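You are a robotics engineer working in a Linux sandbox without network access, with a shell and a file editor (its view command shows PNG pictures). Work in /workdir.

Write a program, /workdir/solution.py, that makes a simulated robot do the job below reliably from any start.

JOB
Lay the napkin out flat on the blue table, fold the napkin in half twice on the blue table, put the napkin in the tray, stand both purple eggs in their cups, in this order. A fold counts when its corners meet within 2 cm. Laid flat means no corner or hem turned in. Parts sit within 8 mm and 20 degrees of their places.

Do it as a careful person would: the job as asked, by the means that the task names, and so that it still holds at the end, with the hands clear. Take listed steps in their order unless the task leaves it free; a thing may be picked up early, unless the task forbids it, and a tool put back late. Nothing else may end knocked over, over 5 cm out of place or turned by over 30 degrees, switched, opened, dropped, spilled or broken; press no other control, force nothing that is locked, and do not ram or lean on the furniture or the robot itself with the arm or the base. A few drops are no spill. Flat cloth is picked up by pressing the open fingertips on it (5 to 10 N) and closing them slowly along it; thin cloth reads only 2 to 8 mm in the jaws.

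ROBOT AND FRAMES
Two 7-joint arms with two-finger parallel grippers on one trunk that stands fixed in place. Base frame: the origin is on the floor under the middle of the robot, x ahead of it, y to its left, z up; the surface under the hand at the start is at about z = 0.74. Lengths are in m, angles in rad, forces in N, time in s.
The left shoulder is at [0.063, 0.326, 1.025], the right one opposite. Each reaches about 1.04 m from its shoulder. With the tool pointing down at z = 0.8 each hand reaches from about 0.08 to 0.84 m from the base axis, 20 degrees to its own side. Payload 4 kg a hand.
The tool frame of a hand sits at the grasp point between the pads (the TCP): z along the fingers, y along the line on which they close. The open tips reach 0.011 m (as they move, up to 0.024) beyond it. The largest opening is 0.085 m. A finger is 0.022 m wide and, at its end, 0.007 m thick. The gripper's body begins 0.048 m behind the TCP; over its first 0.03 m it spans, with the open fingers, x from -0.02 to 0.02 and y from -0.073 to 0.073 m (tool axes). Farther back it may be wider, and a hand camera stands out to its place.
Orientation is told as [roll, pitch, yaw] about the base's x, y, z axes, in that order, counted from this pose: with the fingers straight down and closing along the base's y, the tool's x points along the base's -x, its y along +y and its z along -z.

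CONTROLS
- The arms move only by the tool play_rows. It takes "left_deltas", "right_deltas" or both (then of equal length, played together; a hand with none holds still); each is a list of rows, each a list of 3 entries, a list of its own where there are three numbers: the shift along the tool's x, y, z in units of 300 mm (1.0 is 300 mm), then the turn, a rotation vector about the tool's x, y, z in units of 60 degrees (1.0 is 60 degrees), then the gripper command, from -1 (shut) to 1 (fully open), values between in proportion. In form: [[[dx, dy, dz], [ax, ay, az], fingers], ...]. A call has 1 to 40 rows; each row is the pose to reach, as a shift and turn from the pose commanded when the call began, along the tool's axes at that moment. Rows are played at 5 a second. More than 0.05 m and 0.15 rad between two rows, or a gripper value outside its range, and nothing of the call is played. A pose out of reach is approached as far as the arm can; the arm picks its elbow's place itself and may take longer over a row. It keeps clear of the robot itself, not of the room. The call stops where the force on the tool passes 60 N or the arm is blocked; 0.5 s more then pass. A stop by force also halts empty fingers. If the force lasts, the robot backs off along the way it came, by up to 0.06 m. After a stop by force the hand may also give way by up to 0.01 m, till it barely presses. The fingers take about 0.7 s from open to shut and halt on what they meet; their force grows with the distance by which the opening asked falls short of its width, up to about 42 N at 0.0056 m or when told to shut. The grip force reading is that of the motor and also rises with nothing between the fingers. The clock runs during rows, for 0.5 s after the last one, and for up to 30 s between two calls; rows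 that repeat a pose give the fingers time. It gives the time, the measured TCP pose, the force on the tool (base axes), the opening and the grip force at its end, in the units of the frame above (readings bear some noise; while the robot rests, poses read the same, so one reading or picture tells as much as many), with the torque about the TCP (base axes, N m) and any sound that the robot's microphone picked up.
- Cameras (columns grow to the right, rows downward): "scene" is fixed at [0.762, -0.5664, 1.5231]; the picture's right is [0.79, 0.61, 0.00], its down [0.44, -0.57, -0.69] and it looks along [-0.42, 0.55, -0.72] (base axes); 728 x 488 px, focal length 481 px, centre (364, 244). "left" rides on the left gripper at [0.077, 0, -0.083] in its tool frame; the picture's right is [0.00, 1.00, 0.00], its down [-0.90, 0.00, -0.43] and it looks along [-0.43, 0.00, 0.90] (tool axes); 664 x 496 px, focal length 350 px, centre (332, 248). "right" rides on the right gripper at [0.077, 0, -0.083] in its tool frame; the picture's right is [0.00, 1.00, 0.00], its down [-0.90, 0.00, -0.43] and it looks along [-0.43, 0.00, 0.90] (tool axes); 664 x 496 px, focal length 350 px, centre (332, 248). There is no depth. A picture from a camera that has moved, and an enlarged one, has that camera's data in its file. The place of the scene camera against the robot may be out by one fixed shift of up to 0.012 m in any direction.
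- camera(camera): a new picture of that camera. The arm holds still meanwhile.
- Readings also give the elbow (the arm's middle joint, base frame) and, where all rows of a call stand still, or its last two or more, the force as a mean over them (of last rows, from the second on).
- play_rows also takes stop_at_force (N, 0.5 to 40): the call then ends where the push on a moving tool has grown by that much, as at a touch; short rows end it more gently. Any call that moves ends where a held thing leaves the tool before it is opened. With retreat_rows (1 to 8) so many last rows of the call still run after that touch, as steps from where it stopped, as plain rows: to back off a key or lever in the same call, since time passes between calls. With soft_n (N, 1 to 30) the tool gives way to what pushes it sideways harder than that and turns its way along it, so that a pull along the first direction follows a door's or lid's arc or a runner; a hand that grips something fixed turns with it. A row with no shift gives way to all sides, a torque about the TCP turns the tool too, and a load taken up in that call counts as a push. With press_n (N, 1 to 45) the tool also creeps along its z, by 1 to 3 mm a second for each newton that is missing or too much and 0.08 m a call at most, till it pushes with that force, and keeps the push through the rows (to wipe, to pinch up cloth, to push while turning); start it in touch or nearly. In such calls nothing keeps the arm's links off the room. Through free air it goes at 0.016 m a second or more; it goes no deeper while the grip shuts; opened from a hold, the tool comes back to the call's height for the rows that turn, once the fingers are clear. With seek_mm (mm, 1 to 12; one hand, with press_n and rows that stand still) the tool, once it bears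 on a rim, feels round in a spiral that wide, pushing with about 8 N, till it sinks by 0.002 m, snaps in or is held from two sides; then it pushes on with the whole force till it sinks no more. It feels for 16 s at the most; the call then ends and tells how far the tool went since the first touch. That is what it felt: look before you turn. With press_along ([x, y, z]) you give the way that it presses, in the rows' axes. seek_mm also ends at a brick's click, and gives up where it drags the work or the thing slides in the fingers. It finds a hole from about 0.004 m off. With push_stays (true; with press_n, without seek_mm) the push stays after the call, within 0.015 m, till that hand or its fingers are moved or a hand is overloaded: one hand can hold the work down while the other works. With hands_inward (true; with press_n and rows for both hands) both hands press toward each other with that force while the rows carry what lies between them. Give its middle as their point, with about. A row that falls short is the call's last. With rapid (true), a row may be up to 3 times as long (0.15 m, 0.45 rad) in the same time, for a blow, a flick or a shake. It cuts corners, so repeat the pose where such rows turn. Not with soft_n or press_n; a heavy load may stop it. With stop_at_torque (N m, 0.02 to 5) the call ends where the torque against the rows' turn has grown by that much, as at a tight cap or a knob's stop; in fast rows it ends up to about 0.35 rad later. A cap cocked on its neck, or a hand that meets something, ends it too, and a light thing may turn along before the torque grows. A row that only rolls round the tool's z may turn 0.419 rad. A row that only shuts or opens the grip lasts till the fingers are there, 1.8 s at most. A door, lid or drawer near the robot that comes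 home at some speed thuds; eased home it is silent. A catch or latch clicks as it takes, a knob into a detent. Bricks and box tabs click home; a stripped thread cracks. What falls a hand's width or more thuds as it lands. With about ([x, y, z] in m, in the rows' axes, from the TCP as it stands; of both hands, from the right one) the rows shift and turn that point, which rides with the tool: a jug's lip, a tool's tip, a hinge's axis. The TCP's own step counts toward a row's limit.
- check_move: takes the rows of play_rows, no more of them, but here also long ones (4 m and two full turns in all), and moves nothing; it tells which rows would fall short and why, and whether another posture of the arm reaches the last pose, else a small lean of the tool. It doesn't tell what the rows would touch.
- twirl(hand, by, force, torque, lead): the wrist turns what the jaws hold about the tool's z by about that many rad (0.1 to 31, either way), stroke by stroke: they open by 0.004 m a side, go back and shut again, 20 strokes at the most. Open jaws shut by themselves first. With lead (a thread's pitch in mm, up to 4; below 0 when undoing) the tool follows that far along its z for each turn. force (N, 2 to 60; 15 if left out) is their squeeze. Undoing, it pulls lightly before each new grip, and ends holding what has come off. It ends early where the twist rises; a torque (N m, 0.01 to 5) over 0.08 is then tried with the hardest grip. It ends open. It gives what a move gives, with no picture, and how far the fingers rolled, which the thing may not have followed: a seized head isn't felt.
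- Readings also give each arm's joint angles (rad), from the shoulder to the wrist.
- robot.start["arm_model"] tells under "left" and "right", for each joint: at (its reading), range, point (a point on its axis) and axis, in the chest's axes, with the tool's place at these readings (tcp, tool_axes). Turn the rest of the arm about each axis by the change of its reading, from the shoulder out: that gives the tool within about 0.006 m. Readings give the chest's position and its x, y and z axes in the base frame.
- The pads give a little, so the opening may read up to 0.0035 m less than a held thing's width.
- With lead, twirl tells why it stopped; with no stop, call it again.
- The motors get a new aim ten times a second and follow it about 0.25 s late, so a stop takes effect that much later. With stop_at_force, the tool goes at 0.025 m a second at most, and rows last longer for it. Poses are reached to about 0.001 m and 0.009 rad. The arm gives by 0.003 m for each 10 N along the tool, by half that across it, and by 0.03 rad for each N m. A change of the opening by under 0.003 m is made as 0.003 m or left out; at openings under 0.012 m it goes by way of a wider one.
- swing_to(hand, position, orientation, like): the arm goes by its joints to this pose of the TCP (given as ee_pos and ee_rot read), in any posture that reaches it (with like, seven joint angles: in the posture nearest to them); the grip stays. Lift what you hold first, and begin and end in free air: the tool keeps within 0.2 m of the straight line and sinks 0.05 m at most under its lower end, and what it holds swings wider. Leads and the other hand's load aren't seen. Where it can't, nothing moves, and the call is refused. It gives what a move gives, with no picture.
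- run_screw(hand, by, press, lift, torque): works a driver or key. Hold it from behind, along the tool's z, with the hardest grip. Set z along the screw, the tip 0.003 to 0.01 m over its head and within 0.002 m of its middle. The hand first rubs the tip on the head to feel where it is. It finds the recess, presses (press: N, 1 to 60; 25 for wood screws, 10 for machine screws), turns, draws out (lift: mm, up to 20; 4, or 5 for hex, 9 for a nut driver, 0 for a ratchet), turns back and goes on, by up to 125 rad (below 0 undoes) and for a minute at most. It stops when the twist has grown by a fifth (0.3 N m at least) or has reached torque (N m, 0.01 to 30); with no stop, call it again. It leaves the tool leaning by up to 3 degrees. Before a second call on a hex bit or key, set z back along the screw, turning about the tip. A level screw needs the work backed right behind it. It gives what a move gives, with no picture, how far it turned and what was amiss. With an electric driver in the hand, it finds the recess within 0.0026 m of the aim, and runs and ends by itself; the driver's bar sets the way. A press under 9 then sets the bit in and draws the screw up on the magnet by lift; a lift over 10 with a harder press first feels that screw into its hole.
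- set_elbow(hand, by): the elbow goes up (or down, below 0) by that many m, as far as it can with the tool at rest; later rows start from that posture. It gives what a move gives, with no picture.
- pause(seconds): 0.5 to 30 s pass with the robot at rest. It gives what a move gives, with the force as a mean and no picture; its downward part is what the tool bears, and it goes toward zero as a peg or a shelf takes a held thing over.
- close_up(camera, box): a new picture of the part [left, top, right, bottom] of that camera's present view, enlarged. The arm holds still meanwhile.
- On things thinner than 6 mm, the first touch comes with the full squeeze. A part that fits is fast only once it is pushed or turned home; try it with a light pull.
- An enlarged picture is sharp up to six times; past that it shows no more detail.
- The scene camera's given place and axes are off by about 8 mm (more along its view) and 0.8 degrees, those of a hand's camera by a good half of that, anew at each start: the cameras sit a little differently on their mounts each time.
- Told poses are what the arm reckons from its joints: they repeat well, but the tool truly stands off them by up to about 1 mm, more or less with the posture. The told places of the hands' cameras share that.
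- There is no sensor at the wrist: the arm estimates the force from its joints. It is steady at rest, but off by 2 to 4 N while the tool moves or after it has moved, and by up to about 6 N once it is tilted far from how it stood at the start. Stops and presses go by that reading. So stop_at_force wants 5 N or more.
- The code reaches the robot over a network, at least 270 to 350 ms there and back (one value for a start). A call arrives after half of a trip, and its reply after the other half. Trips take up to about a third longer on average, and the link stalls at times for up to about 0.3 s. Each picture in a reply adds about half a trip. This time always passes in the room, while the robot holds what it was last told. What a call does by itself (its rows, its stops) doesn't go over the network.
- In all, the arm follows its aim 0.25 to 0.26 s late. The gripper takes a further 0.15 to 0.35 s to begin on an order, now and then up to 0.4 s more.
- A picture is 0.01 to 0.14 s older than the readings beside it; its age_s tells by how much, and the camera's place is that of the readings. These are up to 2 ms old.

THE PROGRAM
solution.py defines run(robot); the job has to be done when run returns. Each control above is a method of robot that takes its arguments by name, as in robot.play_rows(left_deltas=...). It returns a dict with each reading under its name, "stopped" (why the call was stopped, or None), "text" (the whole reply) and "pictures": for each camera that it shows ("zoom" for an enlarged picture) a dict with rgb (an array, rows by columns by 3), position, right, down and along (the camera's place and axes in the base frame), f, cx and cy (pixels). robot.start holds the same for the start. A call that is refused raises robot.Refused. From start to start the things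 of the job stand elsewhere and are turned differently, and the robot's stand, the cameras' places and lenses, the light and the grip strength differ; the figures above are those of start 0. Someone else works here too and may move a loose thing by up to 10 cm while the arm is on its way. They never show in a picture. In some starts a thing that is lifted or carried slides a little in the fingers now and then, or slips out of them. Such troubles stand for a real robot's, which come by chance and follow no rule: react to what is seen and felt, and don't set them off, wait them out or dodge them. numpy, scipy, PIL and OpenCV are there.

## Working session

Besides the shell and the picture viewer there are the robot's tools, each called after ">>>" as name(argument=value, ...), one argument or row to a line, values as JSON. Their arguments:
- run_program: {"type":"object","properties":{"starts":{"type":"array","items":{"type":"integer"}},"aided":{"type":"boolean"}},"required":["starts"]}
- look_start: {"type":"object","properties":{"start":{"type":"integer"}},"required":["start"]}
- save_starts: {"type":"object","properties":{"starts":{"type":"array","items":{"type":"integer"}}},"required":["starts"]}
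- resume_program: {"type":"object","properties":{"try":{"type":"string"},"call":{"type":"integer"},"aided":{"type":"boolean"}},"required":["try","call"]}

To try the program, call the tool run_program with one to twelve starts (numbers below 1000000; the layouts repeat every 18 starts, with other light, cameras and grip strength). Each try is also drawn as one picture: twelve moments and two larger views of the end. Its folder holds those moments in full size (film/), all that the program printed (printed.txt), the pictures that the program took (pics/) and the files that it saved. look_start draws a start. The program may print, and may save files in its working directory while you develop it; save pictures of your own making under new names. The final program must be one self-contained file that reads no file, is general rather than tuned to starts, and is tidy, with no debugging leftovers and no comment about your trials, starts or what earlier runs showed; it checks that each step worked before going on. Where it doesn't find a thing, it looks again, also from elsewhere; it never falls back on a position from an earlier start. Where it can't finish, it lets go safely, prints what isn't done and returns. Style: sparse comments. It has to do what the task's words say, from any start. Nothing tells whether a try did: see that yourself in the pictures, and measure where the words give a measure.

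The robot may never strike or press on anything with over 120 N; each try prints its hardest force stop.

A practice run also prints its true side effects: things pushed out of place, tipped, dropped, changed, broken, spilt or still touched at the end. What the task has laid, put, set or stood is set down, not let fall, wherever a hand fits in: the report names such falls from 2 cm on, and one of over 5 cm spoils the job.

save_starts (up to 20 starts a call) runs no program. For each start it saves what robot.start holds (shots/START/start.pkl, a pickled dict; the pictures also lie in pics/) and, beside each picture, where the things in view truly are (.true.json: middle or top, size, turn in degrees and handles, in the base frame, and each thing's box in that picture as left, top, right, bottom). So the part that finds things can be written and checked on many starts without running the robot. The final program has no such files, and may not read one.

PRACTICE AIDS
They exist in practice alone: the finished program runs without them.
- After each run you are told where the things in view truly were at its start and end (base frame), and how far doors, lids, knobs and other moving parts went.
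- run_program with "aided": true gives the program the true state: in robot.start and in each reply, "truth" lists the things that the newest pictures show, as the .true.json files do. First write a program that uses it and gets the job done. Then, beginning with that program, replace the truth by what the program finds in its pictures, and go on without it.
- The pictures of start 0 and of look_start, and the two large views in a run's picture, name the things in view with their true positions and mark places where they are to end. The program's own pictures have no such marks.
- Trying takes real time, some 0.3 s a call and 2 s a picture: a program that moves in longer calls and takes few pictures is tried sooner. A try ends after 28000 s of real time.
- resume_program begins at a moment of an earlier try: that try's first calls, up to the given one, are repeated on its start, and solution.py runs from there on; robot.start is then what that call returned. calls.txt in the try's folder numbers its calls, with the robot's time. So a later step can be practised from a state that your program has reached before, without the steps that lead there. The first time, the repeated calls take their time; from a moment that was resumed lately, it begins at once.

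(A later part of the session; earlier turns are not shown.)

```bash
cd /workdir/dev; cat job_v72.py
```

```text
class GiveUp(Exception):
    pass


Grip = namedtuple("Grip", "pose inward turn")
Hold = namedtuple("Hold", "p inward corner slant")
SIGN = {"left": 1, "right": -1}
OTHER = {"left": "right", "right": "left"}
CLOTH_Z = TABLE + 0.001
HELD = 0.0008
BITE = (-0.006, 0.037)
INSET = 0.03
PATIENCE = 2000


def on_table(hand, p):
    """The pose within reach, leaning if it can so that both fingertips stay level."""
    level = in_reach(hand, p, heading(p.yaw))
    return grounded(level if level and np.linalg.norm(level.lean) < 0.8 else reachable(hand, p))


def awkward(p):
    """How ill the pose suits a pinch: by its lean, by uneven fingertips and by a low camera."""
    return (2 * max(np.linalg.norm(p.lean) - 0.3, 0) + 30 * max(abs(p.rot[2, 1]) - 0.07, 0)
            + 200 * max(0.05 - (p.rot @ EYE)[2], 0))


def grip_at(hand, point, inward, bite=BITE, then=None, tilt=0.0):
    """A pinch with the fingers that far inward of the point, and room in the wrist to face another way then."""
    tip = v3(point + inward * np.mean(bite), CLOTH_Z)
    turn = 0 if then is None else np.clip(wrap(angle(then) - angle(inward)), -1.7, 1.7)
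    p = on_table(hand, pose(tip, fit_yaw(hand, tip, angle(inward) - PI / 2, turn), bite[1] - bite[0]))
    return Grip(p.but(lean=p.lean - tilt * inward), inward, turn)


def room(poses):
    """The gap between the two hands, each taken as a few balls."""
    balls = [[(p.back(d).tip, r) for d, r in ((0.03, 0.035), (0.1, 0.055), (0.17, 0.05), (0.25, 0.06), (0.33, 0.07))]
             + [(p.tip + p.rot @ EYE, 0.04)] for p in poses.values()]
    return min(dist(p, q) - r - s for p, r in balls[0] for q, s in balls[1]) if len(balls) == 2 else 1


def outward(hand, hold, way):
    """Which way the held edge faces once the napkin is laid."""
    return heading(hold.slant) * (way, SIGN[hand])


def spread_grips(holds, way):
    return {h: grip_at(h, k.p, k.inward, BITE, -outward(h, k, way), 0.04) for h, k in holds.items()}


def hem_stretches(cloth):
    """Stretches of the outline, anticlockwise, that may be one hem: worth, length, and the holds at either end."""
    line, n = cloth.line, len(cloth.line)
    hull = cv2.convexHull(line.astype(np.float32))
    dents = np.array([cv2.pointPolygonTest(hull, p, True) for p in line.tolist()])

    def smooth(i, run):
        return -40 * dents.take(i + np.arange(run), mode="wrap").max()

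    def plain(i):
        return [Hold(*cloth.edge(line[i % n]), None, 0)]

    def by(k, lead, side):
        across = unit(lead + side)
        return [Hold(*cloth.edge(k.p + INSET * lead), k.p, 0), Hold(*cloth.edge(k.p + INSET * side), k.p, PI / 2),
                Hold(k.p + INSET * across, across, k.p, PI / 4)]

    corners = [k for k in cloth.points() if k.match > 0.6]
    for k in corners:
        i = cloth.index(k.p)
        yield 1.5 + smooth(i, 270), 0.23, by(k, k.a, k.b), plain(i + 270)
        yield 1.5 + smooth(i - 270, 270), 0.23, plain(i - 270), by(k, k.b, k.a)
        for m in corners:
            run = (cloth.index(m.p) - i) % n
            if abs(k.kind - m.kind) == 1 or 320 < run < 1100 * dist(k.p, m.p) < 400:
                yield 3 if 250 < run < 420 else 1.5, SIDE - 2 * INSET, by(k, k.a, k.b), by(m, m.b, m.a)
    if cloth.area > 0.8 * SIDE ** 2:
        frame = cloth.frame()
        for p, q in zip(frame, np.roll(frame, -1, 0)):
            ends = [[Hold(*cloth.edge(r), None, 0)] for r in (p + INSET * unit(q - p), q - INSET * unit(q - p))]
            yield 2.9 - 20 * (cloth.gap(p) + cloth.gap(q)), min(dist(ends[0][0].p, ends[1][0].p), SIDE - 2 * INSET), *ends
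    for i in range(0, n, 40):
        yield smooth(i, 240), 0.22, plain(i), plain(i + 240)


def best_holds(cloth, spent, clear):
    """Where the hands should take the napkin, how far apart to draw them, and whether to lay it along x or against it."""
    options = []
    for worth, span, firsts, seconds in hem_stretches(cloth):
        for first, second, way in itertools.product(firsts, seconds, (1, -1)):
            holds = dict(zip(HANDS, (second, first)[::way]))
            chord, (dx, dy) = dist(first.p, second.p), holds["left"].p - holds["right"].p
            if dy < (0.03 if dx < 0 else 0.1) or not all(cloth.true[cloth.index(k.p)] and clear(k.p) for k in holds.values()):
                continue
            poses = {h: g.pose for h, g in spread_grips(holds, way).items()}
            score = worth + 4 * chord - abs(dx) - 0.5 * (bool(first.slant) + bool(second.slant)) - sum(map(awkward, poses.values()))
            score -= 0.8 * sum(dist(holds["left"].p, p) + dist(holds["right"].p, q) < 0.1 for p, q in spent)
            if room(poses) > 0.01:
                options.append((score, holds, max(span - 0.005, min(chord, 0.26)) - 0.018 * (bool(first.slant) + bool(second.slant)), way))
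    return max(options, key=lambda option: option[0])[1:] if options else None


class Job:
    def __init__(self, robot):
        self.arms = Arms(robot)

    # Looking

    def survey(self):
        """Finds the tray and the cups, and from the cups how the hand cameras really sit."""
        A = self.arms
        first = A.robot.start["pictures"]["right"]
        A.swing("right", pose([0.45, -0.28, 1.02], PI, OPEN))
        A.swing("left", pose([0.45, 0.26, 1.02], PI, OPEN))
        for aim in ((0.48, -0.18), (0.58, -0.18), (0.38, -0.18), (0.48, -0.35), (0.48, 0.0)):
            A.travel({"right": aimed("right", v3(aim, RIM), 0.68, lean=(-0.3, 0))})
            wide = A.shot("right")
            tray = find_tray(wide)
            cups = tray and find_cups(wide, tray[0], 0.15)
            if cups is not None:
                break
        else:
            raise GiveUp("the tray with the cups was not found")
        for _ in range(3):
            views = []
            for hand in ("right", "left"):
                if hand == "left":
                    A.travel({"right": pose([0.4, cups[0, 1] - 0.4, 1.0], PI - 0.5, OPEN)})
                straight = angle(cups[0] - SHOULDER[hand][:2]) + PI
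                for far, turn, aside in ((0.45, 0, 0.13), (0.45, 0, -0.13), (0.4, 1.2, 0), (0.2, 1.2, 0), (0.2, -1.2, 0), (0.4, -1.2, 0)):
                    yaw = straight + turn
                    A.travel({hand: aimed(hand, v3(cups.mean(0) + aside * perp(heading(yaw)), CUP_TOP), far, yaw)})
                    pic = A.shot(hand)
                    seen = find_cups(pic, cups.mean(0), 0.04)
                    log("cups", hand, far, seen)  #D
                    if seen is not None:
                        views.append((hand, pic, seen))
            A.travel({"left": pose([0.45, cups[0, 1] + 0.4, 1.05], PI, OPEN)})
            if all(sum(v[0] == h for v in views) >= 4 for h in HANDS):
                mount, cups, misfit = calibrate(views)
                log("calib", A.reply["time"], mount["left"], mount["right"], cups, float(misfit))  #D
                if misfit < 5:
                    break
        else:
            raise GiveUp("the hand cameras could not be checked on the cups")
        A.mount, self.cups = mount, cups
        self.tray, self.tray_way = find_tray(corrected(wide, mount["right"])) or tray
        log("tray", self.tray, self.tray_way)  #D
        self.edge = self.tray[0] - 0.195
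        self.site = np.array([max(self.edge + 0.04, 0.31) + SIDE / 2, self.tray[1] + 0.38])

    def over_tray(self, xy, margin):
        off = xy - self.tray
        return (abs(off @ self.tray_way) < TRAY[0] / 2 + margin) & (abs(off @ perp(self.tray_way)) < TRAY[1] / 2 + margin)

    def cloth_in(self, pic, lo, hi, near=None):
        plan = Plan(pic, lo, hi, CLOTH_Z)
        x, y = plan.grid.transpose(2, 0, 1)
        return find_cloth(plan, ~self.over_tray(plan.grid, 0.016) & (x > self.edge + 0.005) & (y < self.tray[1] + 0.735), near)

    def rest(self, hand):
        y = self.site[1] + (0.35 if hand == "left" else -0.42)
        return pose([0.42, y, 1.0], fit_yaw(hand, [0.42, y], PI, 0, 2 * PI), OPEN)

    def overview(self, aim=None, hand="left", busy=False):
        """The whole napkin from above; with busy, the other hand stays where it is."""
        A = self.arms
        aim, cloth = self.site if aim is None else aim, None
        for elsewhere in ((0.15, 0), (0, 0.2), (0, -0.2), (-0.1, 0)):
            goals = {hand: aimed(hand, v3(aim, TABLE), 0.66, lean=(-0.3, 0))}
            A.travel(goals if busy else {**goals, OTHER[hand]: self.rest(OTHER[hand])})
            cloth = self.cloth_in(A.shot(hand), aim - 0.35, aim + 0.35)
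            report("overview", A, cloth)  #D
            if cloth and (cloth.whole or busy or dist(cloth.middle, aim) < 0.03):
                break
            aim = cloth.middle if cloth else self.site + elsewhere
        if not cloth:
            raise GiveUp("the napkin was not found")
        return cloth

    def close_looks(self, grips, points):
        """The napkin round each point, seen from just over the grip there."""
        A = self.arms
        views = {h: aimed(h, v3(p, TABLE), 0.21, grips[h].pose.yaw, grips[h].pose.lean) for h, p in points.items()}
        if room(views) < 0.01:
            views = {h: g.pose.back(0.12).but(width=OPEN) for h, g in grips.items()}
        A.travel(views)
        return {h: self.cloth_in(A.shot(h), p - 0.09, p + 0.09, p) for h, p in points.items()}

    def confirmed(self, holds, grips):
        """The holds as they look from close by, or None if the napkin is no longer there."""
        fresh = {}
        for h, cloth in self.close_looks(grips, {h: k.p + 0.01 * k.inward for h, k in holds.items()}).items():
            k = holds[h]
            if not cloth or cloth.gap(k.p if k.corner is None else k.corner) > 0.025:
                return None
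            same = [c.p - k.corner for c in cloth.points() if k.corner is not None and dist(c.p, k.corner) < 0.02 and c.match > 0.6]
            p = k.p + sum(same[:1])
            fresh[h] = k._replace(p=p if k.slant else cloth.edge(p)[0])
        return fresh

    # Handling cloth

    def pinch(self, grips, tries, least=HELD, most=0.02, step=0.006, press=7):
        """Presses the open fingertips down and shuts them; tells whether all hold cloth.

        Each try says how much wider the outer and the inner finger start, and whether the outer one does the closing alone."""
        A = self.arms
        todo = grips
        for k, (outer, inner, sweep) in enumerate(tries):
            poses = {h: g.pose.moved(v3(g.inward) * (inner - outer) / 2).but(width=g.pose.width + outer + inner) for h, g in todo.items()}
            if k:
                self.stroke({h: -tries[k - 1][2] * g.inward for h, g in todo.items()}, max(p.width for p in poses.values()))
            if not A.travel({h: p.back(0.04) for h, p in poses.items()}, ({h: p.back(0.005) for h, p in poses.items()}, 0.03), height=0.78):
                return False
            now = dict(A.at)
            wide = max(p.width for p in poses.values())
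            parts = [1] * 4 + list(np.linspace(1, 0.015 / wide, round(wide / step) - 1)) + [0] * 3
            A.play([{h: now[h].but(width=now[h].width * f).moved(v3(g.inward) * sweep * now[h].width / 2 * (1 - f)) for h, g in todo.items()}
                    for f in parts], press_n=press)
            log("  pinch", A.reply["time"], [(h, np.round(A.at[h].lean, 2).tolist(), round(A.at[h].yaw, 2), A.width(h)) for h in todo])  #D
            todo = {h: g for h, g in grips.items() if not least < A.width(h) < most}
            if not todo:
                return True
        return False

    def holding(self, hands=HANDS):
        return all(HELD < self.arms.width(h) < 0.02 for h in hands)

    def carry(self, *legs, **kw):
        """Goes through the legs, also after one hand has lost the cloth; tells whether all hands still hold it."""
        A = self.arms
        hands = list(legs[0][0])
        rows = A.route(*legs)
        for _ in range(4):
            if A.play(rows, **kw) or "left the tool" not in (A.reply["stopped"] or ""):
                break
            log("  lost", [A.width(h) for h in hands])  #D
            if all(A.width(h) < HELD for h in hands):
                break
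            i = min(range(len(rows)), key=lambda i: dist(rows[i][hands[0]].tip, A.at[hands[0]].tip))
            rows = between(A.at, rows[i]) + rows[i + 1:]
        return not A.reply["stopped"] and self.holding(hands)

    def let_go(self, hands=HANDS, width=0.05):
        A = self.arms
        height = max(A.at[h].tip[2] * self.holding([h]) for h in hands)
        if height > 0.78:
            ahead = max(self.edge + 0.2 - min(A.at[h].tip[0] for h in hands), 0) if height > 0.95 else 0
            over = {h: A.at[h].moved((ahead, 0, 0)) for h in hands}
            A.go({h: reachable(h, p) for h, p in over.items()}, ({h: reachable(h, p.but(tip=v3(p.tip, 0.765))) for h, p in over.items()}, 0.025))
        now = {h: A.at[h].but(width=max(width, A.at[h].width)) for h in hands}
        A.play([now] * 3 + between(now, {h: p.back(0.06) for h, p in now.items()}, 0.025))

    def stroke(self, ways, width=OPEN, rows=9):
        """Presses the shut fingers down and opens them: one stays, the other strokes the cloth the given way."""
        now = dict(self.arms.at)
        self.arms.play([{h: now[h].but(width=width * f).moved(v3(way) * width / 2 * f) for h, way in ways.items()}
                        for f in [0] * 4 + list(np.linspace(0.15, 1, rows)) + [1]], press_n=6)

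    def sweep(self, starts, way):
        """Sets the fingers down shut at the starts and sweeps from there, with the moving finger a little raised."""
        A = self.arms
        starts = {h: p.but(lean=p.lean - 0.03 * way) for h, p in starts.items()}
        A.go(({h: A.at[h].but(tip=v3(A.at[h].tip, TABLE + 0.045)) for h in starts}, 0.02),
             ({h: p.moved(0.04 * UP) for h, p in starts.items()}, 0.02, 5), (starts, 0.015))
        self.stroke({h: way for h in starts}, rows=13)
        self.let_go(starts)

    # Laying flat

    def draw_apart(self, span):
        """Lifts the held cloth a little and draws the hands that far apart, or until it is taut; gives how far they are."""
        A = self.arms
        self.carry(({h: reachable(h, A.at[h].moved(0.06 * UP)) for h in HANDS}, 0.02))
        chord = A.at["left"].tip - A.at["right"].tip
        more = span - np.linalg.norm(chord)
        if more > 0.005 and self.holding():
            self.carry(({h: reachable(h, A.at[h].moved(SIGN[h] * unit(chord) * more / 2)) for h in HANDS}, 0.005), stop_at_force=12)
            if A.reply["stopped"] and self.holding():
                return dist(A.at["left"].tip, A.at["right"].tip) - 0.015
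        return span

    def spread(self, holds, grips, span, way, turn_over, flap=0.0):
        """Hangs the napkin from both hands and lays it down, trailing, along x or against it."""
        A = self.arms
        forward = -way if turn_over else way
        end = self.site[0] + forward * (SIDE / 2 - BITE[1] - flap)

        def at(back, z):
            back, z = (back - flap, z - flap) if z > 0.8 else (back, z)
            row = {h: pose([end - forward * back, self.site[1] + SIGN[h] * span / 2, z], g.pose.yaw + g.turn, 0) for h, g in grips.items()}
            return {h: on_table(h, p) if z < 0.8 else reachable(h, p) for h, p in row.items()}

        while room(at(0.25, 1.13)) < 0.01:
            span += 0.01
        span = self.draw_apart(span)
        if room(at(0.25, 1.13)) < 0.01 or not any(self.holding([h]) for h in HANDS):
            return
        top = at(0.39, 1.085)
        lift = [(at(0.25, 1.13), 0.04), (top, 0.02), (top, 1, 5)]
        lay = [(at(0.37, 1.07), 0.025), (at(0.27, 1.035), 0.025), (at(0.025, 0.765), 0.025), (at(0, TABLE + 0.004), 0.012)]
        held = self.carry(*lift, *lay)
        if held and turn_over:
            A.play([{h: A.at[h].but(width=OPEN) for h in HANDS}] * 3)
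            self.sweep(at(0.03 + flap, TABLE + 0.004), np.array([forward, 0]))
        elif held:
            self.stroke({h: outward(h, k, way) for h, k in holds.items()}, 0.06)
        log("  laid", A.reply["time"], way, span, held, turn_over)  #D

    def at_corners(self, cloth):
        """For the near and for the far pair of corners, the ways inward and a function for poses on them."""
        frame = cloth.frame()
        first = min(range(4), key=lambda i: frame[i] @ (1, -1))
        for pair in ((first, first + 1), (first - 1, first - 2)):
            corners = {h: frame[i % 4] for h, i in zip(HANDS, pair)}
            inward = {h: unit(cloth.middle - p) for h, p in corners.items()}
            yield inward, lambda within, z: {h: on_table(h, pose(v3(p + inward[h] * within, TABLE + z), fit_yaw(h, p, angle(inward[h]) + PI / 2), 0))
                                             for h, p in corners.items()}

    def stroke_corners(self, cloth):
        for inward, at in self.at_corners(cloth):
            self.arms.travel(at(0.092, 0.04), (at(0.092, 0.004), 0.015), height=0.79)
            self.stroke({h: -way for h, way in inward.items()})
            self.arms.go({h: self.arms.at[h].back(0.045) for h in HANDS})

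    def press_corners(self, cloth):
        A = self.arms
        for _, at in self.at_corners(cloth):
            A.travel(at(0.065, 0.03), (at(0.045, 0.007), 0.012), (at(0.014, 0.004), 0.008), height=0.79)
            A.play([dict(A.at)] * 5, press_n=6)
            A.go({h: A.at[h].back(0.05) for h in HANDS})

    def slide(self, cloth):
        """Draws the flat napkin under two fingertips to where both hands reach its far hem and the tray is clear; tells whether it did."""
        A = self.arms
        goal = np.array([max(self.edge + 0.02, 0.31) + SIDE / 2, self.site[1] - 0.015])
        f = begun_at(cloth.frame(), FAR)
        dx, dy = goal - f.mean(0)
        far = {h: grip_at(h, p, -FAR).pose for h, p in (("left", f[1]), ("right", f[0] + (0, INSET)))}
        if dx < 0.02 and abs(dy) < 0.025 and all(abs(p.lean[0]) < 0.005 and abs(p.lean[1]) < 0.4 for p in far.values()) or dist(goal, f.mean(0)) < 0.008:
            return False
        ends = dict(zip(HANDS, f[1::-1] if dx > 0.01 else f[2:]))
        starts = {h: p + 0.1 * (cloth.middle - p) * 2 for h, p in ends.items()}
        hem = unit(starts["left"] - starts["right"])

        def at(z, part):
            spin = Rot.from_rotvec(UP * (PI / 2 - angle(hem)) * part / 2)
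            return {h: on_table(h, pose(spin.apply(v3(p - f.mean(0))) + v3(f.mean(0) + part * np.array([dx, dy]), TABLE + z),
                                        fit_yaw(h, p, PI) + (PI / 2 - angle(hem)) * part / 2, 0)) for h, p in starts.items()}

        log("SLIDE", dx, dy, PI / 2 - angle(hem))  #D
        A.travel(at(0.03, 0), (at(0.004, 0), 0.012), height=0.79)
        A.go((at(0.004, 0), 1, 5), (at(0.004, 1), 0.006), press_n=5)
        A.go({h: A.at[h].back(0.05) for h in HANDS})
        return True

    def flatten(self):
        """Gives the four corners of the napkin once it lies flat, or None if it will not."""
        A = self.arms
        aim, spent, turn_over, stuck = self.site + (0.06, 0), [], False, 0
        for _ in range(10):
            cloth = self.overview(aim)
            stuck = stuck + 1 if cloth.area < 0.55 * SIDE ** 2 else 0
            aim, stroked = None, cloth.flat(0.88, 0.3, 0.042, 0.045) and not cloth.flat(0.965, 0.338, 0.008, 0.008)
            if stroked:
                self.stroke_corners(cloth)
                TAG[0] = "stroked"  #D
                cloth = self.overview()
            if cloth.flat(0.93, 0.325, 0.016, 0.018):
                if self.slide(cloth):
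                    TAG[0] = "slid"  #D
                    cloth = self.overview()
                self.press_corners(cloth)
                TAG[0] = "pressed"  #D
                cloth = self.overview()
                if cloth.flat(0.965, 0.338, 0.0105, 0.012):
                    self.kind = cloth.kind()
                    return cloth.frame()
            if A.reply["time"] > VAR.get("limit", 1e9):  #D
                raise GiveUp("time")  #D
            choice = best_holds(cloth, spent, lambda p: not self.over_tray(p, 0.03))
            if not choice or stuck > 3 or A.reply["time"] > PATIENCE:
                break
            holds, span, way = choice
            # What the strokes have not opened is tucked under.
            turn_over = stroked and not turn_over and not any(k.slant for k in holds.values()) and max(map(cloth.gap, cloth.frame())) > 0.0105
            TAG[0] = f"w{way}" + "T" * int(turn_over)  #D
            log("CYCLE", TAG[0], span, *[x for k in holds.values() for x in (k.p, "-CDS"[(k.corner is not None) + round(k.slant / (PI / 4))])])  #D
            spent.append([k.p for k in holds.values()])
            holds = self.confirmed(holds, spread_grips(holds, way))
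            if holds:
                grips = spread_grips(holds, way)
                if self.pinch(grips, [(0, 0, 1), (0, 0.02, 0), (0, 0.035, 0)]):
                    self.spread(holds, grips, span, way, turn_over)
                    spent = [[A.at[h].tip[:2] for h in HANDS]]
                self.let_go()
        return None

    # Folding

    def flip(self, starts, goals, layers):
        """Takes the hem at the starts, so many layers thick, over to the goals on the opposite hem; tells whether it got there."""
        A = self.arms
        along, least = unit(sum(goals.values()) - sum(starts.values())), (HELD, 0.0022)[layers - 1]
        grips = {h: grip_at(h, p, along, (-0.005, 0.038)) for h, p in starts.items()}

        def over(t, z):
            shifts = {h: along * 0.0215 + (goals[h] - starts[h] - (0.06 + 0.005 * layers) * along) * t for h in starts}
            return {h: reachable(h, g.pose.moved(v3(shifts[h], z - 0.001)).but(width=0)) for h, g in grips.items()}

        # Tilted so that the outer finger rests on the table and the inner one on the cloth.
        tilted = {h: g._replace(pose=g.pose.but(lean=g.pose.lean - VAR["tilt"][layers - 1] * along)) for h, g in grips.items()}
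        if not (self.pinch(tilted, [(0, 0, 1)], least) and self.carry((over(0.08, 0.04), 0.025), (over(0.2, 0.08), 0.025), (over(0.2, 0.08), 1, 2))
                and all(A.width(h) > least for h in starts)):
            log("  missed", [A.width(h) for h in starts])  #D
            A.go((over(0, 0.004), 0.015))
            self.stroke({h: -along for h in starts}, 0.06)
            self.let_go(starts)
            return False
        arc = [(over(t, z), 0.025) for t, z in ((0.3, 0.095), (0.5, 0.11), (0.75, 0.085), (0.9, 0.045))]
        arrived = self.carry(*arc, (over(1, 0.01), 0.015))
        pair("carried", A, True)  #D
        self.let_go(starts, OPEN)
        return arrived

    def press_down(self, corners, inward, z):
        """Slides the shut fingers out over the corners, just above them, and presses them down."""
        A = self.arms

        def at(within, up):
            return {h: on_table(h, pose(v3(p + inward[h] * within, TABLE + z + up), fit_yaw(h, p, angle(inward[h]) + PI / 2), 0)) for h, p in corners.items()}

        A.travel(at(0.08, 0.035), (at(0.07, 0.003), 0.012), (at(0.02, 0), 0.008), height=0.79)
        A.play([{h: A.at[h] for h in corners}] * 5, press_n=6)
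        A.go({h: A.at[h].back(0.05) for h in corners})

    def folded(self):
        TAG[0] = "folded"  #D
        cloth = self.overview()
        pair("look", self.arms)  #D
        gaps("FOLD", self.arms)  #D
        return cloth

    def neat(self, cloth, folds):
        return cloth.folds(FAR) == folds and not cloth.faults(FAR, self.kind)

    def mend(self, cloth, faults):
        """Sweeps out the top layer's hem where it is turned back, or else draws its corners onto those below."""
        A = self.arms
        f = cloth.facing(FAR)
        out, corners = unit(f[2] + f[3] - f[0] - f[1]), {"left": f[2], "right": f[3]}

        def at(hands, inset, within, z, part=0):
            places = {h: corners[h] + SIGN[h] * inset * perp(out) - within * out + (part * faults[h] if part else 0) for h in hands}
            return {h: on_table(h, pose(v3(p, TABLE + z), fit_yaw(h, p, angle(out) + PI / 2), 0)) for h, p in places.items()}

        turned = [h for h in faults if faults[h] is None]
        log("MEND", turned, list(faults))  #D
        if turned:
            A.travel(at(turned, 0.035, 0.068, 0.045))
            self.sweep(at(turned, 0.035, 0.068, 0.004), out)
            pair("swept", A, True)  #D
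            self.press_down({h: corners[h] for h in turned}, {h: unit(SIGN[h] * perp(out) - out) for h in turned}, 0.008)
        else:
            A.travel(at(faults, 0.03, 0.03, 0.03, 1), (at(faults, 0.03, 0.03, 0.006, 1), 0.012), height=0.79)
            A.go((at(faults, 0.03, 0.03, 0.006, 1), 1, 4), (at(faults, 0.03, 0.03, 0.006), 0.004), press_n=3)
            A.go({h: A.at[h].back(0.05) for h in faults})

    def fold_once(self, square):
        """Turns the far half over onto the near half; gives the napkin as it lies then."""
        f = begun_at(square, FAR)
        hem = unit(f[1] - f[0])
        mark(self.arms, f[3], unit(f[3] - f[0]), [(f[0], f[3]), (f[1], f[2])])  #D
        inset = min((VAR["inset"], 0.04, 0.03), key=lambda d: max(awkward(grip_at("right", f[0] + d * hem, -FAR).pose), 0.4))
        self.flip(*({"left": p - VAR["inset"] * hem, "right": q + inset * hem} for p, q in (f[1::-1], f[2:])), 1)
        cloth = self.folded()
        for _ in range(VAR.get("mends", 1)):
            faults = cloth.folds(FAR) == 1 and cloth.faults(FAR, self.kind)
            if faults:
                self.mend(cloth, faults)
                cloth = self.folded()
        return cloth

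    def fold_twice(self, cloth):
        """Turns the right end of the doubled napkin over onto its left end; gives the napkin as it lies then."""
        for within in VAR["within"]:
            if self.neat(cloth, 1):
                f = cloth.facing(FAR)
                across = unit(f[0] + f[1] - f[2] - f[3])
                mark(self.arms, f[2], unit(f[2] - f[3]), None)  #D
                if self.flip({"left": f[3] + within * across}, {"left": f[2] + within * across}, 2):
                    self.neat(self.folded(), 2)  #D
                    self.press_down({"left": f[2]}, {"left": unit(across + unit(f[3] - f[2]))}, 0.012)
                cloth = self.folded()
        return cloth

    def open_up(self, cloth):
        """Hangs a napkin that is folded once from its top layer, and lays it down on its other face; tells whether it got hold."""
        frame = cloth.facing(FAR)
        along = unit(frame[3] - frame[2])
        inward, holds, grips = perp(along), {}, {}
        for h, corner in zip(HANDS, frame[2:]):
            point = corner + SIGN[h] * INSET * along
            places = point + np.mgrid[22:37, -22:-7].reshape(2, -1).T @ np.array([inward, along]) / 1000
            depth = (cloth.weave(places, inward, along, 2)[1] - point) @ inward
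            holds[h] = Hold(point, inward, None, 0)
            grips[h] = grip_at(h, point, inward, (depth - 0.001, depth + 2 * CHECK + 0.001), -outward(h, holds[h], -1))
        held = self.pinch(grips, [(0, 0, 0), (0.001, 0.001, 0), (0.001 - CHECK, 0.001 + CHECK, 0)], most=0.0028, step=0.004)
        if held:
            self.spread(holds, grips, SIDE - 2 * INSET - 0.005, -1, True, 0.021)
        self.let_go()
        return held

    def shake_out(self, cloth):
        """Hangs the napkin from the top layer near its open corner, and lays it down trailing."""
        A = self.arms
        corner = cloth.line[np.argmax(cloth.line @ heading(2.36))]
        inward = unit(cloth.middle - corner)
        grip = grip_at("left", corner + 0.048 * inward if cloth.true[cloth.index(corner)] else cloth.middle, inward, (-0.017, 0.017))
        grip = grip._replace(pose=grip.pose.moved((TRAY_FLOOR - TABLE) * UP))

        def at(t, z):
            return {"left": reachable("left", pose(v3(self.site + t * heading(0.85), z), grip.pose.yaw, 0))}

        A.travel({"right": self.rest("right")})
        if self.pinch({"left": grip}, [(w, w, 0) for w in (0, 0.005, 0.013)]):
            up = [({"left": reachable("left", A.at["left"].moved(z * UP))}, step) for z, step in ((0.06, 0.02), (0.44, 0.04))]
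            self.carry(*up, (at(-0.2, 1.2), 0.03), (at(-0.2, 1.2), 1, 4), (at(-0.1, 1.12), 0.03), (at(0.17, 0.78), 0.03), (at(0.2, 0.75), 0.015))
        self.let_go(["left"])

    def fold_napkin(self):
        """Gives the napkin once it lies folded twice; begins anew where a fold does not come out right."""
        while self.arms.reply["time"] < PATIENCE:
            square = self.flatten()
            log("VARIANT", VAR)  #D
            cloth = self.folded() if square is None else self.fold_twice(self.fold_once(square))
            if square is not None and self.neat(cloth, 2):
                return cloth
            log("REDO", self.arms.reply["time"])  #D
            if cloth.area < 0.6 * SIDE ** 2 and not (cloth.folds(FAR) == 1 and self.open_up(cloth)):
                self.shake_out(cloth)
        raise GiveUp("the napkin would not fold with its corners meeting")
```

```bash
cd /workdir/dev; cat job2.py; cat egg.py
```

```text
    # The tray

    def look_at_tray(self):
        """The napkin as it shows in the tray, if it does; finds the tray anew."""
        A = self.arms
        TAG[0] = "tray"  #D
        for aside in ((0, 0), (0.1, 0), (0, 0.1), (0, -0.1)):
            A.travel({"right": aimed("right", v3(self.tray + aside, RIM), 0.62, lean=(-0.25, 0)), "left": self.rest("left")})
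            pic = A.shot("right")
            tray = find_tray(pic)
            if tray:
                self.tray, self.tray_way = tray
                cloth = find_cloth_in_tray(pic, *tray)
                placed(A, cloth, self.tray)  #D
                return cloth
        raise GiveUp("the tray was not found")

    def steer(self, pull, lead):
        """Moves the held tip until the napkin's middle, that far behind it, lies on the tray's."""
        A = self.arms
        A.travel({"left": aimed("left", v3(self.tray, RIM), 0.55, lean=(-0.15, 0.45))}, height=1.0)
        aside = 0
        for _ in range(3):
            TAG[0] = "steer"  #D
            pic, now = A.shot("left"), A.at["right"]
            cloth = find_cloth_in_tray(pic, self.tray, self.tray_way, now.tip[:2])
            if not cloth:
                break
            off = self.tray - now.tip[:2] - lead * unit(cloth.middle - now.tip[:2])
            held_off(A, off)  #D
            if np.linalg.norm(off) < 0.003 or np.linalg.norm(off) > 0.04:
                break
            # The napkin swings as it follows, so its middle makes only a part of a sideways step.
            step = np.clip(aside + 2 * off @ perp(pull), -0.022, 0.022) - aside
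            aside += step
            if not A.go(({"right": now.moved(v3(off @ pull * pull + step * perp(pull))).but(yaw=now.yaw + step / 0.16)}, 0.006, 3)):
                break

    def draw_in(self, cloth):
        """Pinches the napkin's folded tip and draws it over the rim, toward the tray's far right corner."""
        A = self.arms
        f = cloth.facing(FAR)
        inward, pull = unit(f[2] - f[0]), unit(self.tray_way - perp(self.tray_way))
        point = f[0] + 0.012 * inward
        grips = [grip_at("right", point, heading(angle(inward) + skew), (-0.026, 0.026), heading(angle(-pull) + skew)) for skew in PI / 2 - np.arange(5) * 0.18]
        grip = min(grips, key=lambda g: max(awkward(g.pose) + 100 * abs(g.pose.rot[2, 1]), 0.4))
        lead = dist(grip.pose.tip[:2], f.mean(0))
        end = (lead - 0.008) * heading(-PI / 4 - 0.08)

        def at(xy, z, turn):
            place = self.tray + xy[0] * self.tray_way + xy[1] * perp(self.tray_way)
            return {"right": reachable("right", pose(v3(place, z), grip.pose.yaw + grip.turn + turn, 0))}

        if self.pinch({"right": grip}, [(0, 0, 0), (0.007, 0.007, 0)], press=4):
            if self.carry(({"right": A.at["right"].moved(0.02 * UP)}, 0.012), (at((-0.03, 0.2), 0.765, -0.8), 0.012, 6),
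                          (at((-0.04, 0.16), 0.79, -0.8), 0.015), (at((-0.045, 0.05), 0.79, -0.8), 0.015), (at((-0.04, -0.028), 0.775, -0.4), 0.015),
                          (at(end + (-0.028, 0.008), 0.76, 0.1), 0.015), (at(end, 0.751, 0), 0.01)):
                self.steer(pull, lead)
        self.let_go(["right"], 0.04)

    def into_tray(self):
        """Folds the napkin and brings it into the tray; takes it out again if it does not lie well there."""
        cloth = self.fold_napkin()
        while self.arms.reply["time"] < PATIENCE + 200:
            self.look_at_tray()
            self.draw_in(cloth)
            inside = self.look_at_tray()
            if inside and dist(inside.middle, self.tray) < 0.008 and not inside.faults(self.tray_way, self.kind, 0.009):
                return
            if VAR.get("accept") and inside:  #D
                return log("REJECT")  #D
            cloth = inside or self.folded()
            if inside or not self.neat(cloth, 2):
                self.shake_out(cloth)
                cloth = self.fold_napkin()
        raise GiveUp("the napkin would not go into the tray")

    # Eggs

    def egg_scene(self):
        """Rough places of both eggs, and points on the stand and on the tray's rim."""
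        A = self.arms
        A.straighten("right")
        eggs = []
        for aside in ((0.08, -0.13), (0.2, -0.13), (-0.05, -0.13), (0.08, 0.2)):
            aim = self.tray + aside
            A.travel({"right": aimed("right", v3(aim, TABLE), 0.68, lean=(-0.3, 0)), "left": self.rest("left")}, height=0.88)
            pic = A.shot("right")
            if aside == (0.08, -0.13):
                self.tray, self.tray_way = find_tray(pic) or (self.tray, self.tray_way)
                plan = Plan(pic, aim - 0.35, aim + 0.35, TABLE + 0.008, 0.003)
            eggs += [p for p, _ in find_eggs(pic) if all(dist(p, q) > 0.03 for q in eggs)]
            if len(eggs) >= 2:
                break
        r, g, b = plan.rgb.transpose(2, 0, 1)
        stand = plan.opened(g > 1.35 * np.maximum(r, b), 0.012)
        rim = self.over_tray(plan.grid, 0.002) & ~self.over_tray(plan.grid, -0.008)
        return eggs, [np.insert(plan.grid[stand], 2, TABLE + 0.015, 1), np.insert(plan.grid[rim], 2, RIM, 1)]

    def egg_view(self, near):
        pic = self.arms.shot("right")
        return [(pic["position"], outline) for p, outline in find_eggs(pic, near[2]) if dist(p, near) < 0.025][:1]

    def egg_views(self, near):
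        """The egg's outlines from two sides and from above."""
        across = perp(unit((near - SHOULDER["right"])[:2]))
        views = []
        for lean in (0.5, -0.5, 0):
            self.arms.travel({"right": aimed("right", near, 0.26, lean=lean * across - (0.1, 0))}, height=0.86)
            views += self.egg_view(near)
        return views

    def look_at_cups(self):
        A = self.arms
        for far, within in ((0.3, 0.04), (0.55, 0.15), (0.3, 0.04)):
            near = self.cups.mean(0)
            A.travel({"right": aimed("right", v3(near, CUP_TOP), far, lean=(-0.18, 0))}, height=0.88)
            pic = A.shot("right")
            eggs = [next((cup for cup in self.cups if dist(cup, p[:2]) < 0.009), p) for p, _ in find_eggs(pic)]
            cups = find_cups(pic, near, within, eggs)
            log("cups", cups)  #D
            if cups is not None:
                self.cups = cups
                if dist(cups.mean(0), near) < 0.02 and within < 0.1:
                    return
        raise GiveUp("the cups were not found")

    def move_egg(self, egg, views, cup, tops, others):
        """Takes the egg to the cup in the best way that the arm can do; tells whether there was one."""
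        A = self.arms
        rims = [np.insert(c + 0.0235 * WAYS, 2, CUP_TOP, 1) for c in self.cups]
        domes = [np.insert(p[:2] + r * WAYS, 2, SEAT + z, 1) for p in others for r, z in ((0.021, 0.008), (0.016, 0.02), (0.011, 0.026), (0.005, 0.028))]
        relief = Relief(np.vstack(tops + rims + domes))
        options = [(worth - sum(dist(grip.wrist, p.wrist) < 0.02 and abs(grip.yaw - p.yaw) < 0.3 for p in self.tried) - 2 * (z > 0.85), grip, end, z)
                   for worth, grip, end in ways_to_cup(egg, cup, relief) for z in (0.804, 0.855)]
        options.sort(key=lambda option: -option[0])
        for worth, grip, end, z in options[:40] + options[40::25]:
            across = [{"right": p.but(tip=v3(p.tip, z), width=EGG_SHUT)} for p in (grip, end)]
            path = [row["right"] for row in between(*across, 0.015)]
            if (all(ease(p, relief) > 0 for p in [grip.back(0.04), grip.back(0.08), *path, end.back(0.04), end.back(0.08)])
                    and (z > 0.85 or all(dist(p.tip[:2], q[:2]) > 0.052 for p in path for q in others))):
                approach = A.way_to({"right": grip.back(0.08)}, 0.88)
                log("  try", round(worth, 2), grip.tip, grip.yaw, grip.lean, end.tip, end.yaw, end.lean, z)  #D
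                if A.can(*approach, {"right": grip}, *across, {"right": end}):
                    break
        else:
            return False
        self.tried.append(grip)
        A.go(*approach)
        last = self.egg_view(egg.middle)
        seen = last and fit_egg(views + last, egg.middle)
        if not seen or dist(seen.middle, egg.middle) > 0.003 or seen.axis @ egg.axis < 0.95:
            return True
        if A.go(({"right": grip}, 0.02), stop_at_force=12):
            A.play([{"right": grip.but(width=w)} for w in (0.052, 0.045, EGG_SHUT, EGG_SHUT)])
            log("  grip", A.reply["time"], A.width("right"), A.reply["right_grasp_force"], A.reply["right_joint angles"])  #D
            if A.width("right") > EGG_SHUT + 0.002 and A.go((across[0], 0.012), (across[1], 0.02), (across[1], 1, 2)):
                A.go(({"right": end}, 0.01), stop_at_force=12)
                log("  set", A.reply["time"], A.width("right"), A.force("right"), A.reply["right_joint angles"])  #D
            elif A.width("right") > EGG_SHUT + 0.002:
                A.go((across[0], 0.02), ({"right": grip.but(width=EGG_SHUT)}, 0.012))
            A.play([{"right": A.at["right"].but(width=w)} for w in [0.046] * 8 + [0.052] * 4 + [EGG_OPEN] * 3])
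        A.go(({"right": A.at["right"].back(0.08)}, 0.02))
        return True

    def stand_eggs(self):
        self.tried = []
        for _ in range(12):
            places, tops = self.egg_scene()
            self.look_at_cups()
            cup_of = [next((k for k in (0, 1) if dist(p[:2], self.cups[k]) < 0.02), None) for p in places]
            log("EGGS", self.arms.reply["time"], np.array(places), cup_of, egg_truth(self.arms))  #D
            standing = 0
            for i in sorted(range(len(places)), key=lambda i: (cup_of[i] is None, dist(places[i][:2], self.tray))):
                views = self.egg_views(places[i])
                egg = fit_egg(views, places[i])
                if egg and cup_of[i] is not None and egg.axis[2] > 0.975 and egg.middle[2] < SEAT + 0.004:
                    standing += 1
                elif egg:
                    cup = self.cups[cup_of[i] if cup_of[i] is not None else int(0 in cup_of)]
                    if self.move_egg(egg, views, cup, tops, [p for p in places if p is not places[i]]):
                        break
            if standing == 2:
                return
        raise GiveUp("the eggs would not both stand in their cups")


EGG_OPEN, EGG_SHUT = 0.062, 0.038
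# The hand as boxes: spans along the tool's x and y, and back from the fingertips.
HAND_BOXES = (((-0.011, 0.011), (0.031, 0.039), (0.003, 0.04)), ((-0.014, 0.014), (0.031, 0.06), (0.04, 0.07)),
              ((-0.02, 0.02), (0.0, 0.07), (0.072, 0.11)), ((-0.054, 0.1), (0.0, 0.02), (0.1, 0.14)),
              ((-0.046, 0.1), (0.0, 0.046), (0.14, 0.18)), ((-0.046, 0.046), (0.0, 0.046), (0.18, 0.38)))
HAND_POINTS = np.array([(x, s * y, -z) for box in HAND_BOXES for s in (1, -1)
                        for x, y, z in itertools.product(*(np.linspace(a, b, 2 + int((b - a) / 0.014)) for a, b in box))])


class Relief:
    """The heights of what stands on the table, from points on its tops, with sloping flanks for a margin."""

    def __init__(self, tops, res=0.002):
        self.res, self.lo, self.size = res, tops.min(0)[:2] - 0.03, ((np.ptp(tops, axis=0)[:2] + 0.06) / res).astype(int)
        heights = np.full(self.size, TABLE)
        np.maximum.at(heights, self.cells(tops), tops[:, 2])
        self.heights = ndimage.grey_dilation(heights, structure=-5 * res * np.maximum(np.hypot(*np.mgrid[-8:9, -8:9]) - 1.5, 0))

    def cells(self, points):
        return tuple(np.clip(np.rint((points[:, :2] - self.lo) / self.res).astype(int), 0, self.size - 1).T)

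    def gap(self, points):
        return (points[:, 2] - self.heights[self.cells(points)]).min()


def ease(p, relief):
    """How well the right hand can take this pose, by its reach, its wrist's bend and twist and its room; below zero it cannot."""
    arm, rot = p.wrist - SHOULDER["right"], p.rot
    reach = np.linalg.norm(arm)
    if not 0.29 < reach < REACH:
        return -9
    dip = math.acos((reach ** 2 + FOREARM ** 2 - UPPER_ARM ** 2) / (2 * reach * FOREARM))
    x, y, z = Rot.from_rotvec(dip * v3(perp(unit(arm[:2])))).apply(arm / reach) @ rot
    bend, twist, gap = math.acos(z), math.atan2(y, x), relief.gap(p.tip + HAND_POINTS @ rot.T)
    if not (0.45 < bend < 1.9 and abs(twist) < 2.45 and gap > 0.001):
        return -9
    return (3 + 50 * min(gap, 0.012) - 2 * abs(reach - 0.55) - 0.5 * (bend - 1.25) ** 2 - 0.1 * twist ** 2
            - 0.6 * p.lean @ p.lean - abs(rot[2, 1]))


def egg_grips(egg, pitch, width, level=0.25):
    """Poses that close across the egg's axis, with the fingers at that angle to it."""
    side = unit(np.cross(UP, egg.axis) + (0, 1e-6, 0))
    frame = np.stack([np.cross(side, egg.axis), side, egg.axis], 1)
    for rot in frame @ Rot.from_euler("ZY", [(angle(w), pitch) for w in WAYS]).as_matrix() @ FLIP:
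        if rot[2, 2] < -0.66 and abs(rot[2, 1]) < level:
            p = pose_of(egg.middle + 0.008 * rot[:, 2], rot, width)
            yield p.but(yaw=fit_yaw("right", p.tip, p.yaw, 0, 2 * PI))


def ways_to_cup(egg, cup, relief):
    """Pairs of a grip and a pose at the cup, each with its worth; a lying egg may be left aslant there, to be taken anew."""
    goals = [(0, Egg(v3(cup, SEAT), UP))]
    if egg.axis[2] < 0.5:
        goals += [(2 * tilt, Egg(v3(cup + 0.003 * way, SEAT - 0.001), v3(way * math.sin(tilt), math.cos(tilt))))
                  for tilt in (0.8, 1.05) for way in WAYS[::2]]
    for pitch in np.arange(-7, 8) * PI / 12:
        grips = [(ease(p, relief), p) for p in egg_grips(egg, pitch, EGG_OPEN)]
        ends = [(ease(p, relief) - cost, p) for cost, goal in goals for p in egg_grips(goal, pitch, EGG_SHUT, 0.01)] if grips else []
        for (a, grip), (b, end) in itertools.product(grips, ends):
            if min(a, b) > -5:
                yield a + b - 0.1 * abs(end.yaw - grip.yaw), grip, end
```

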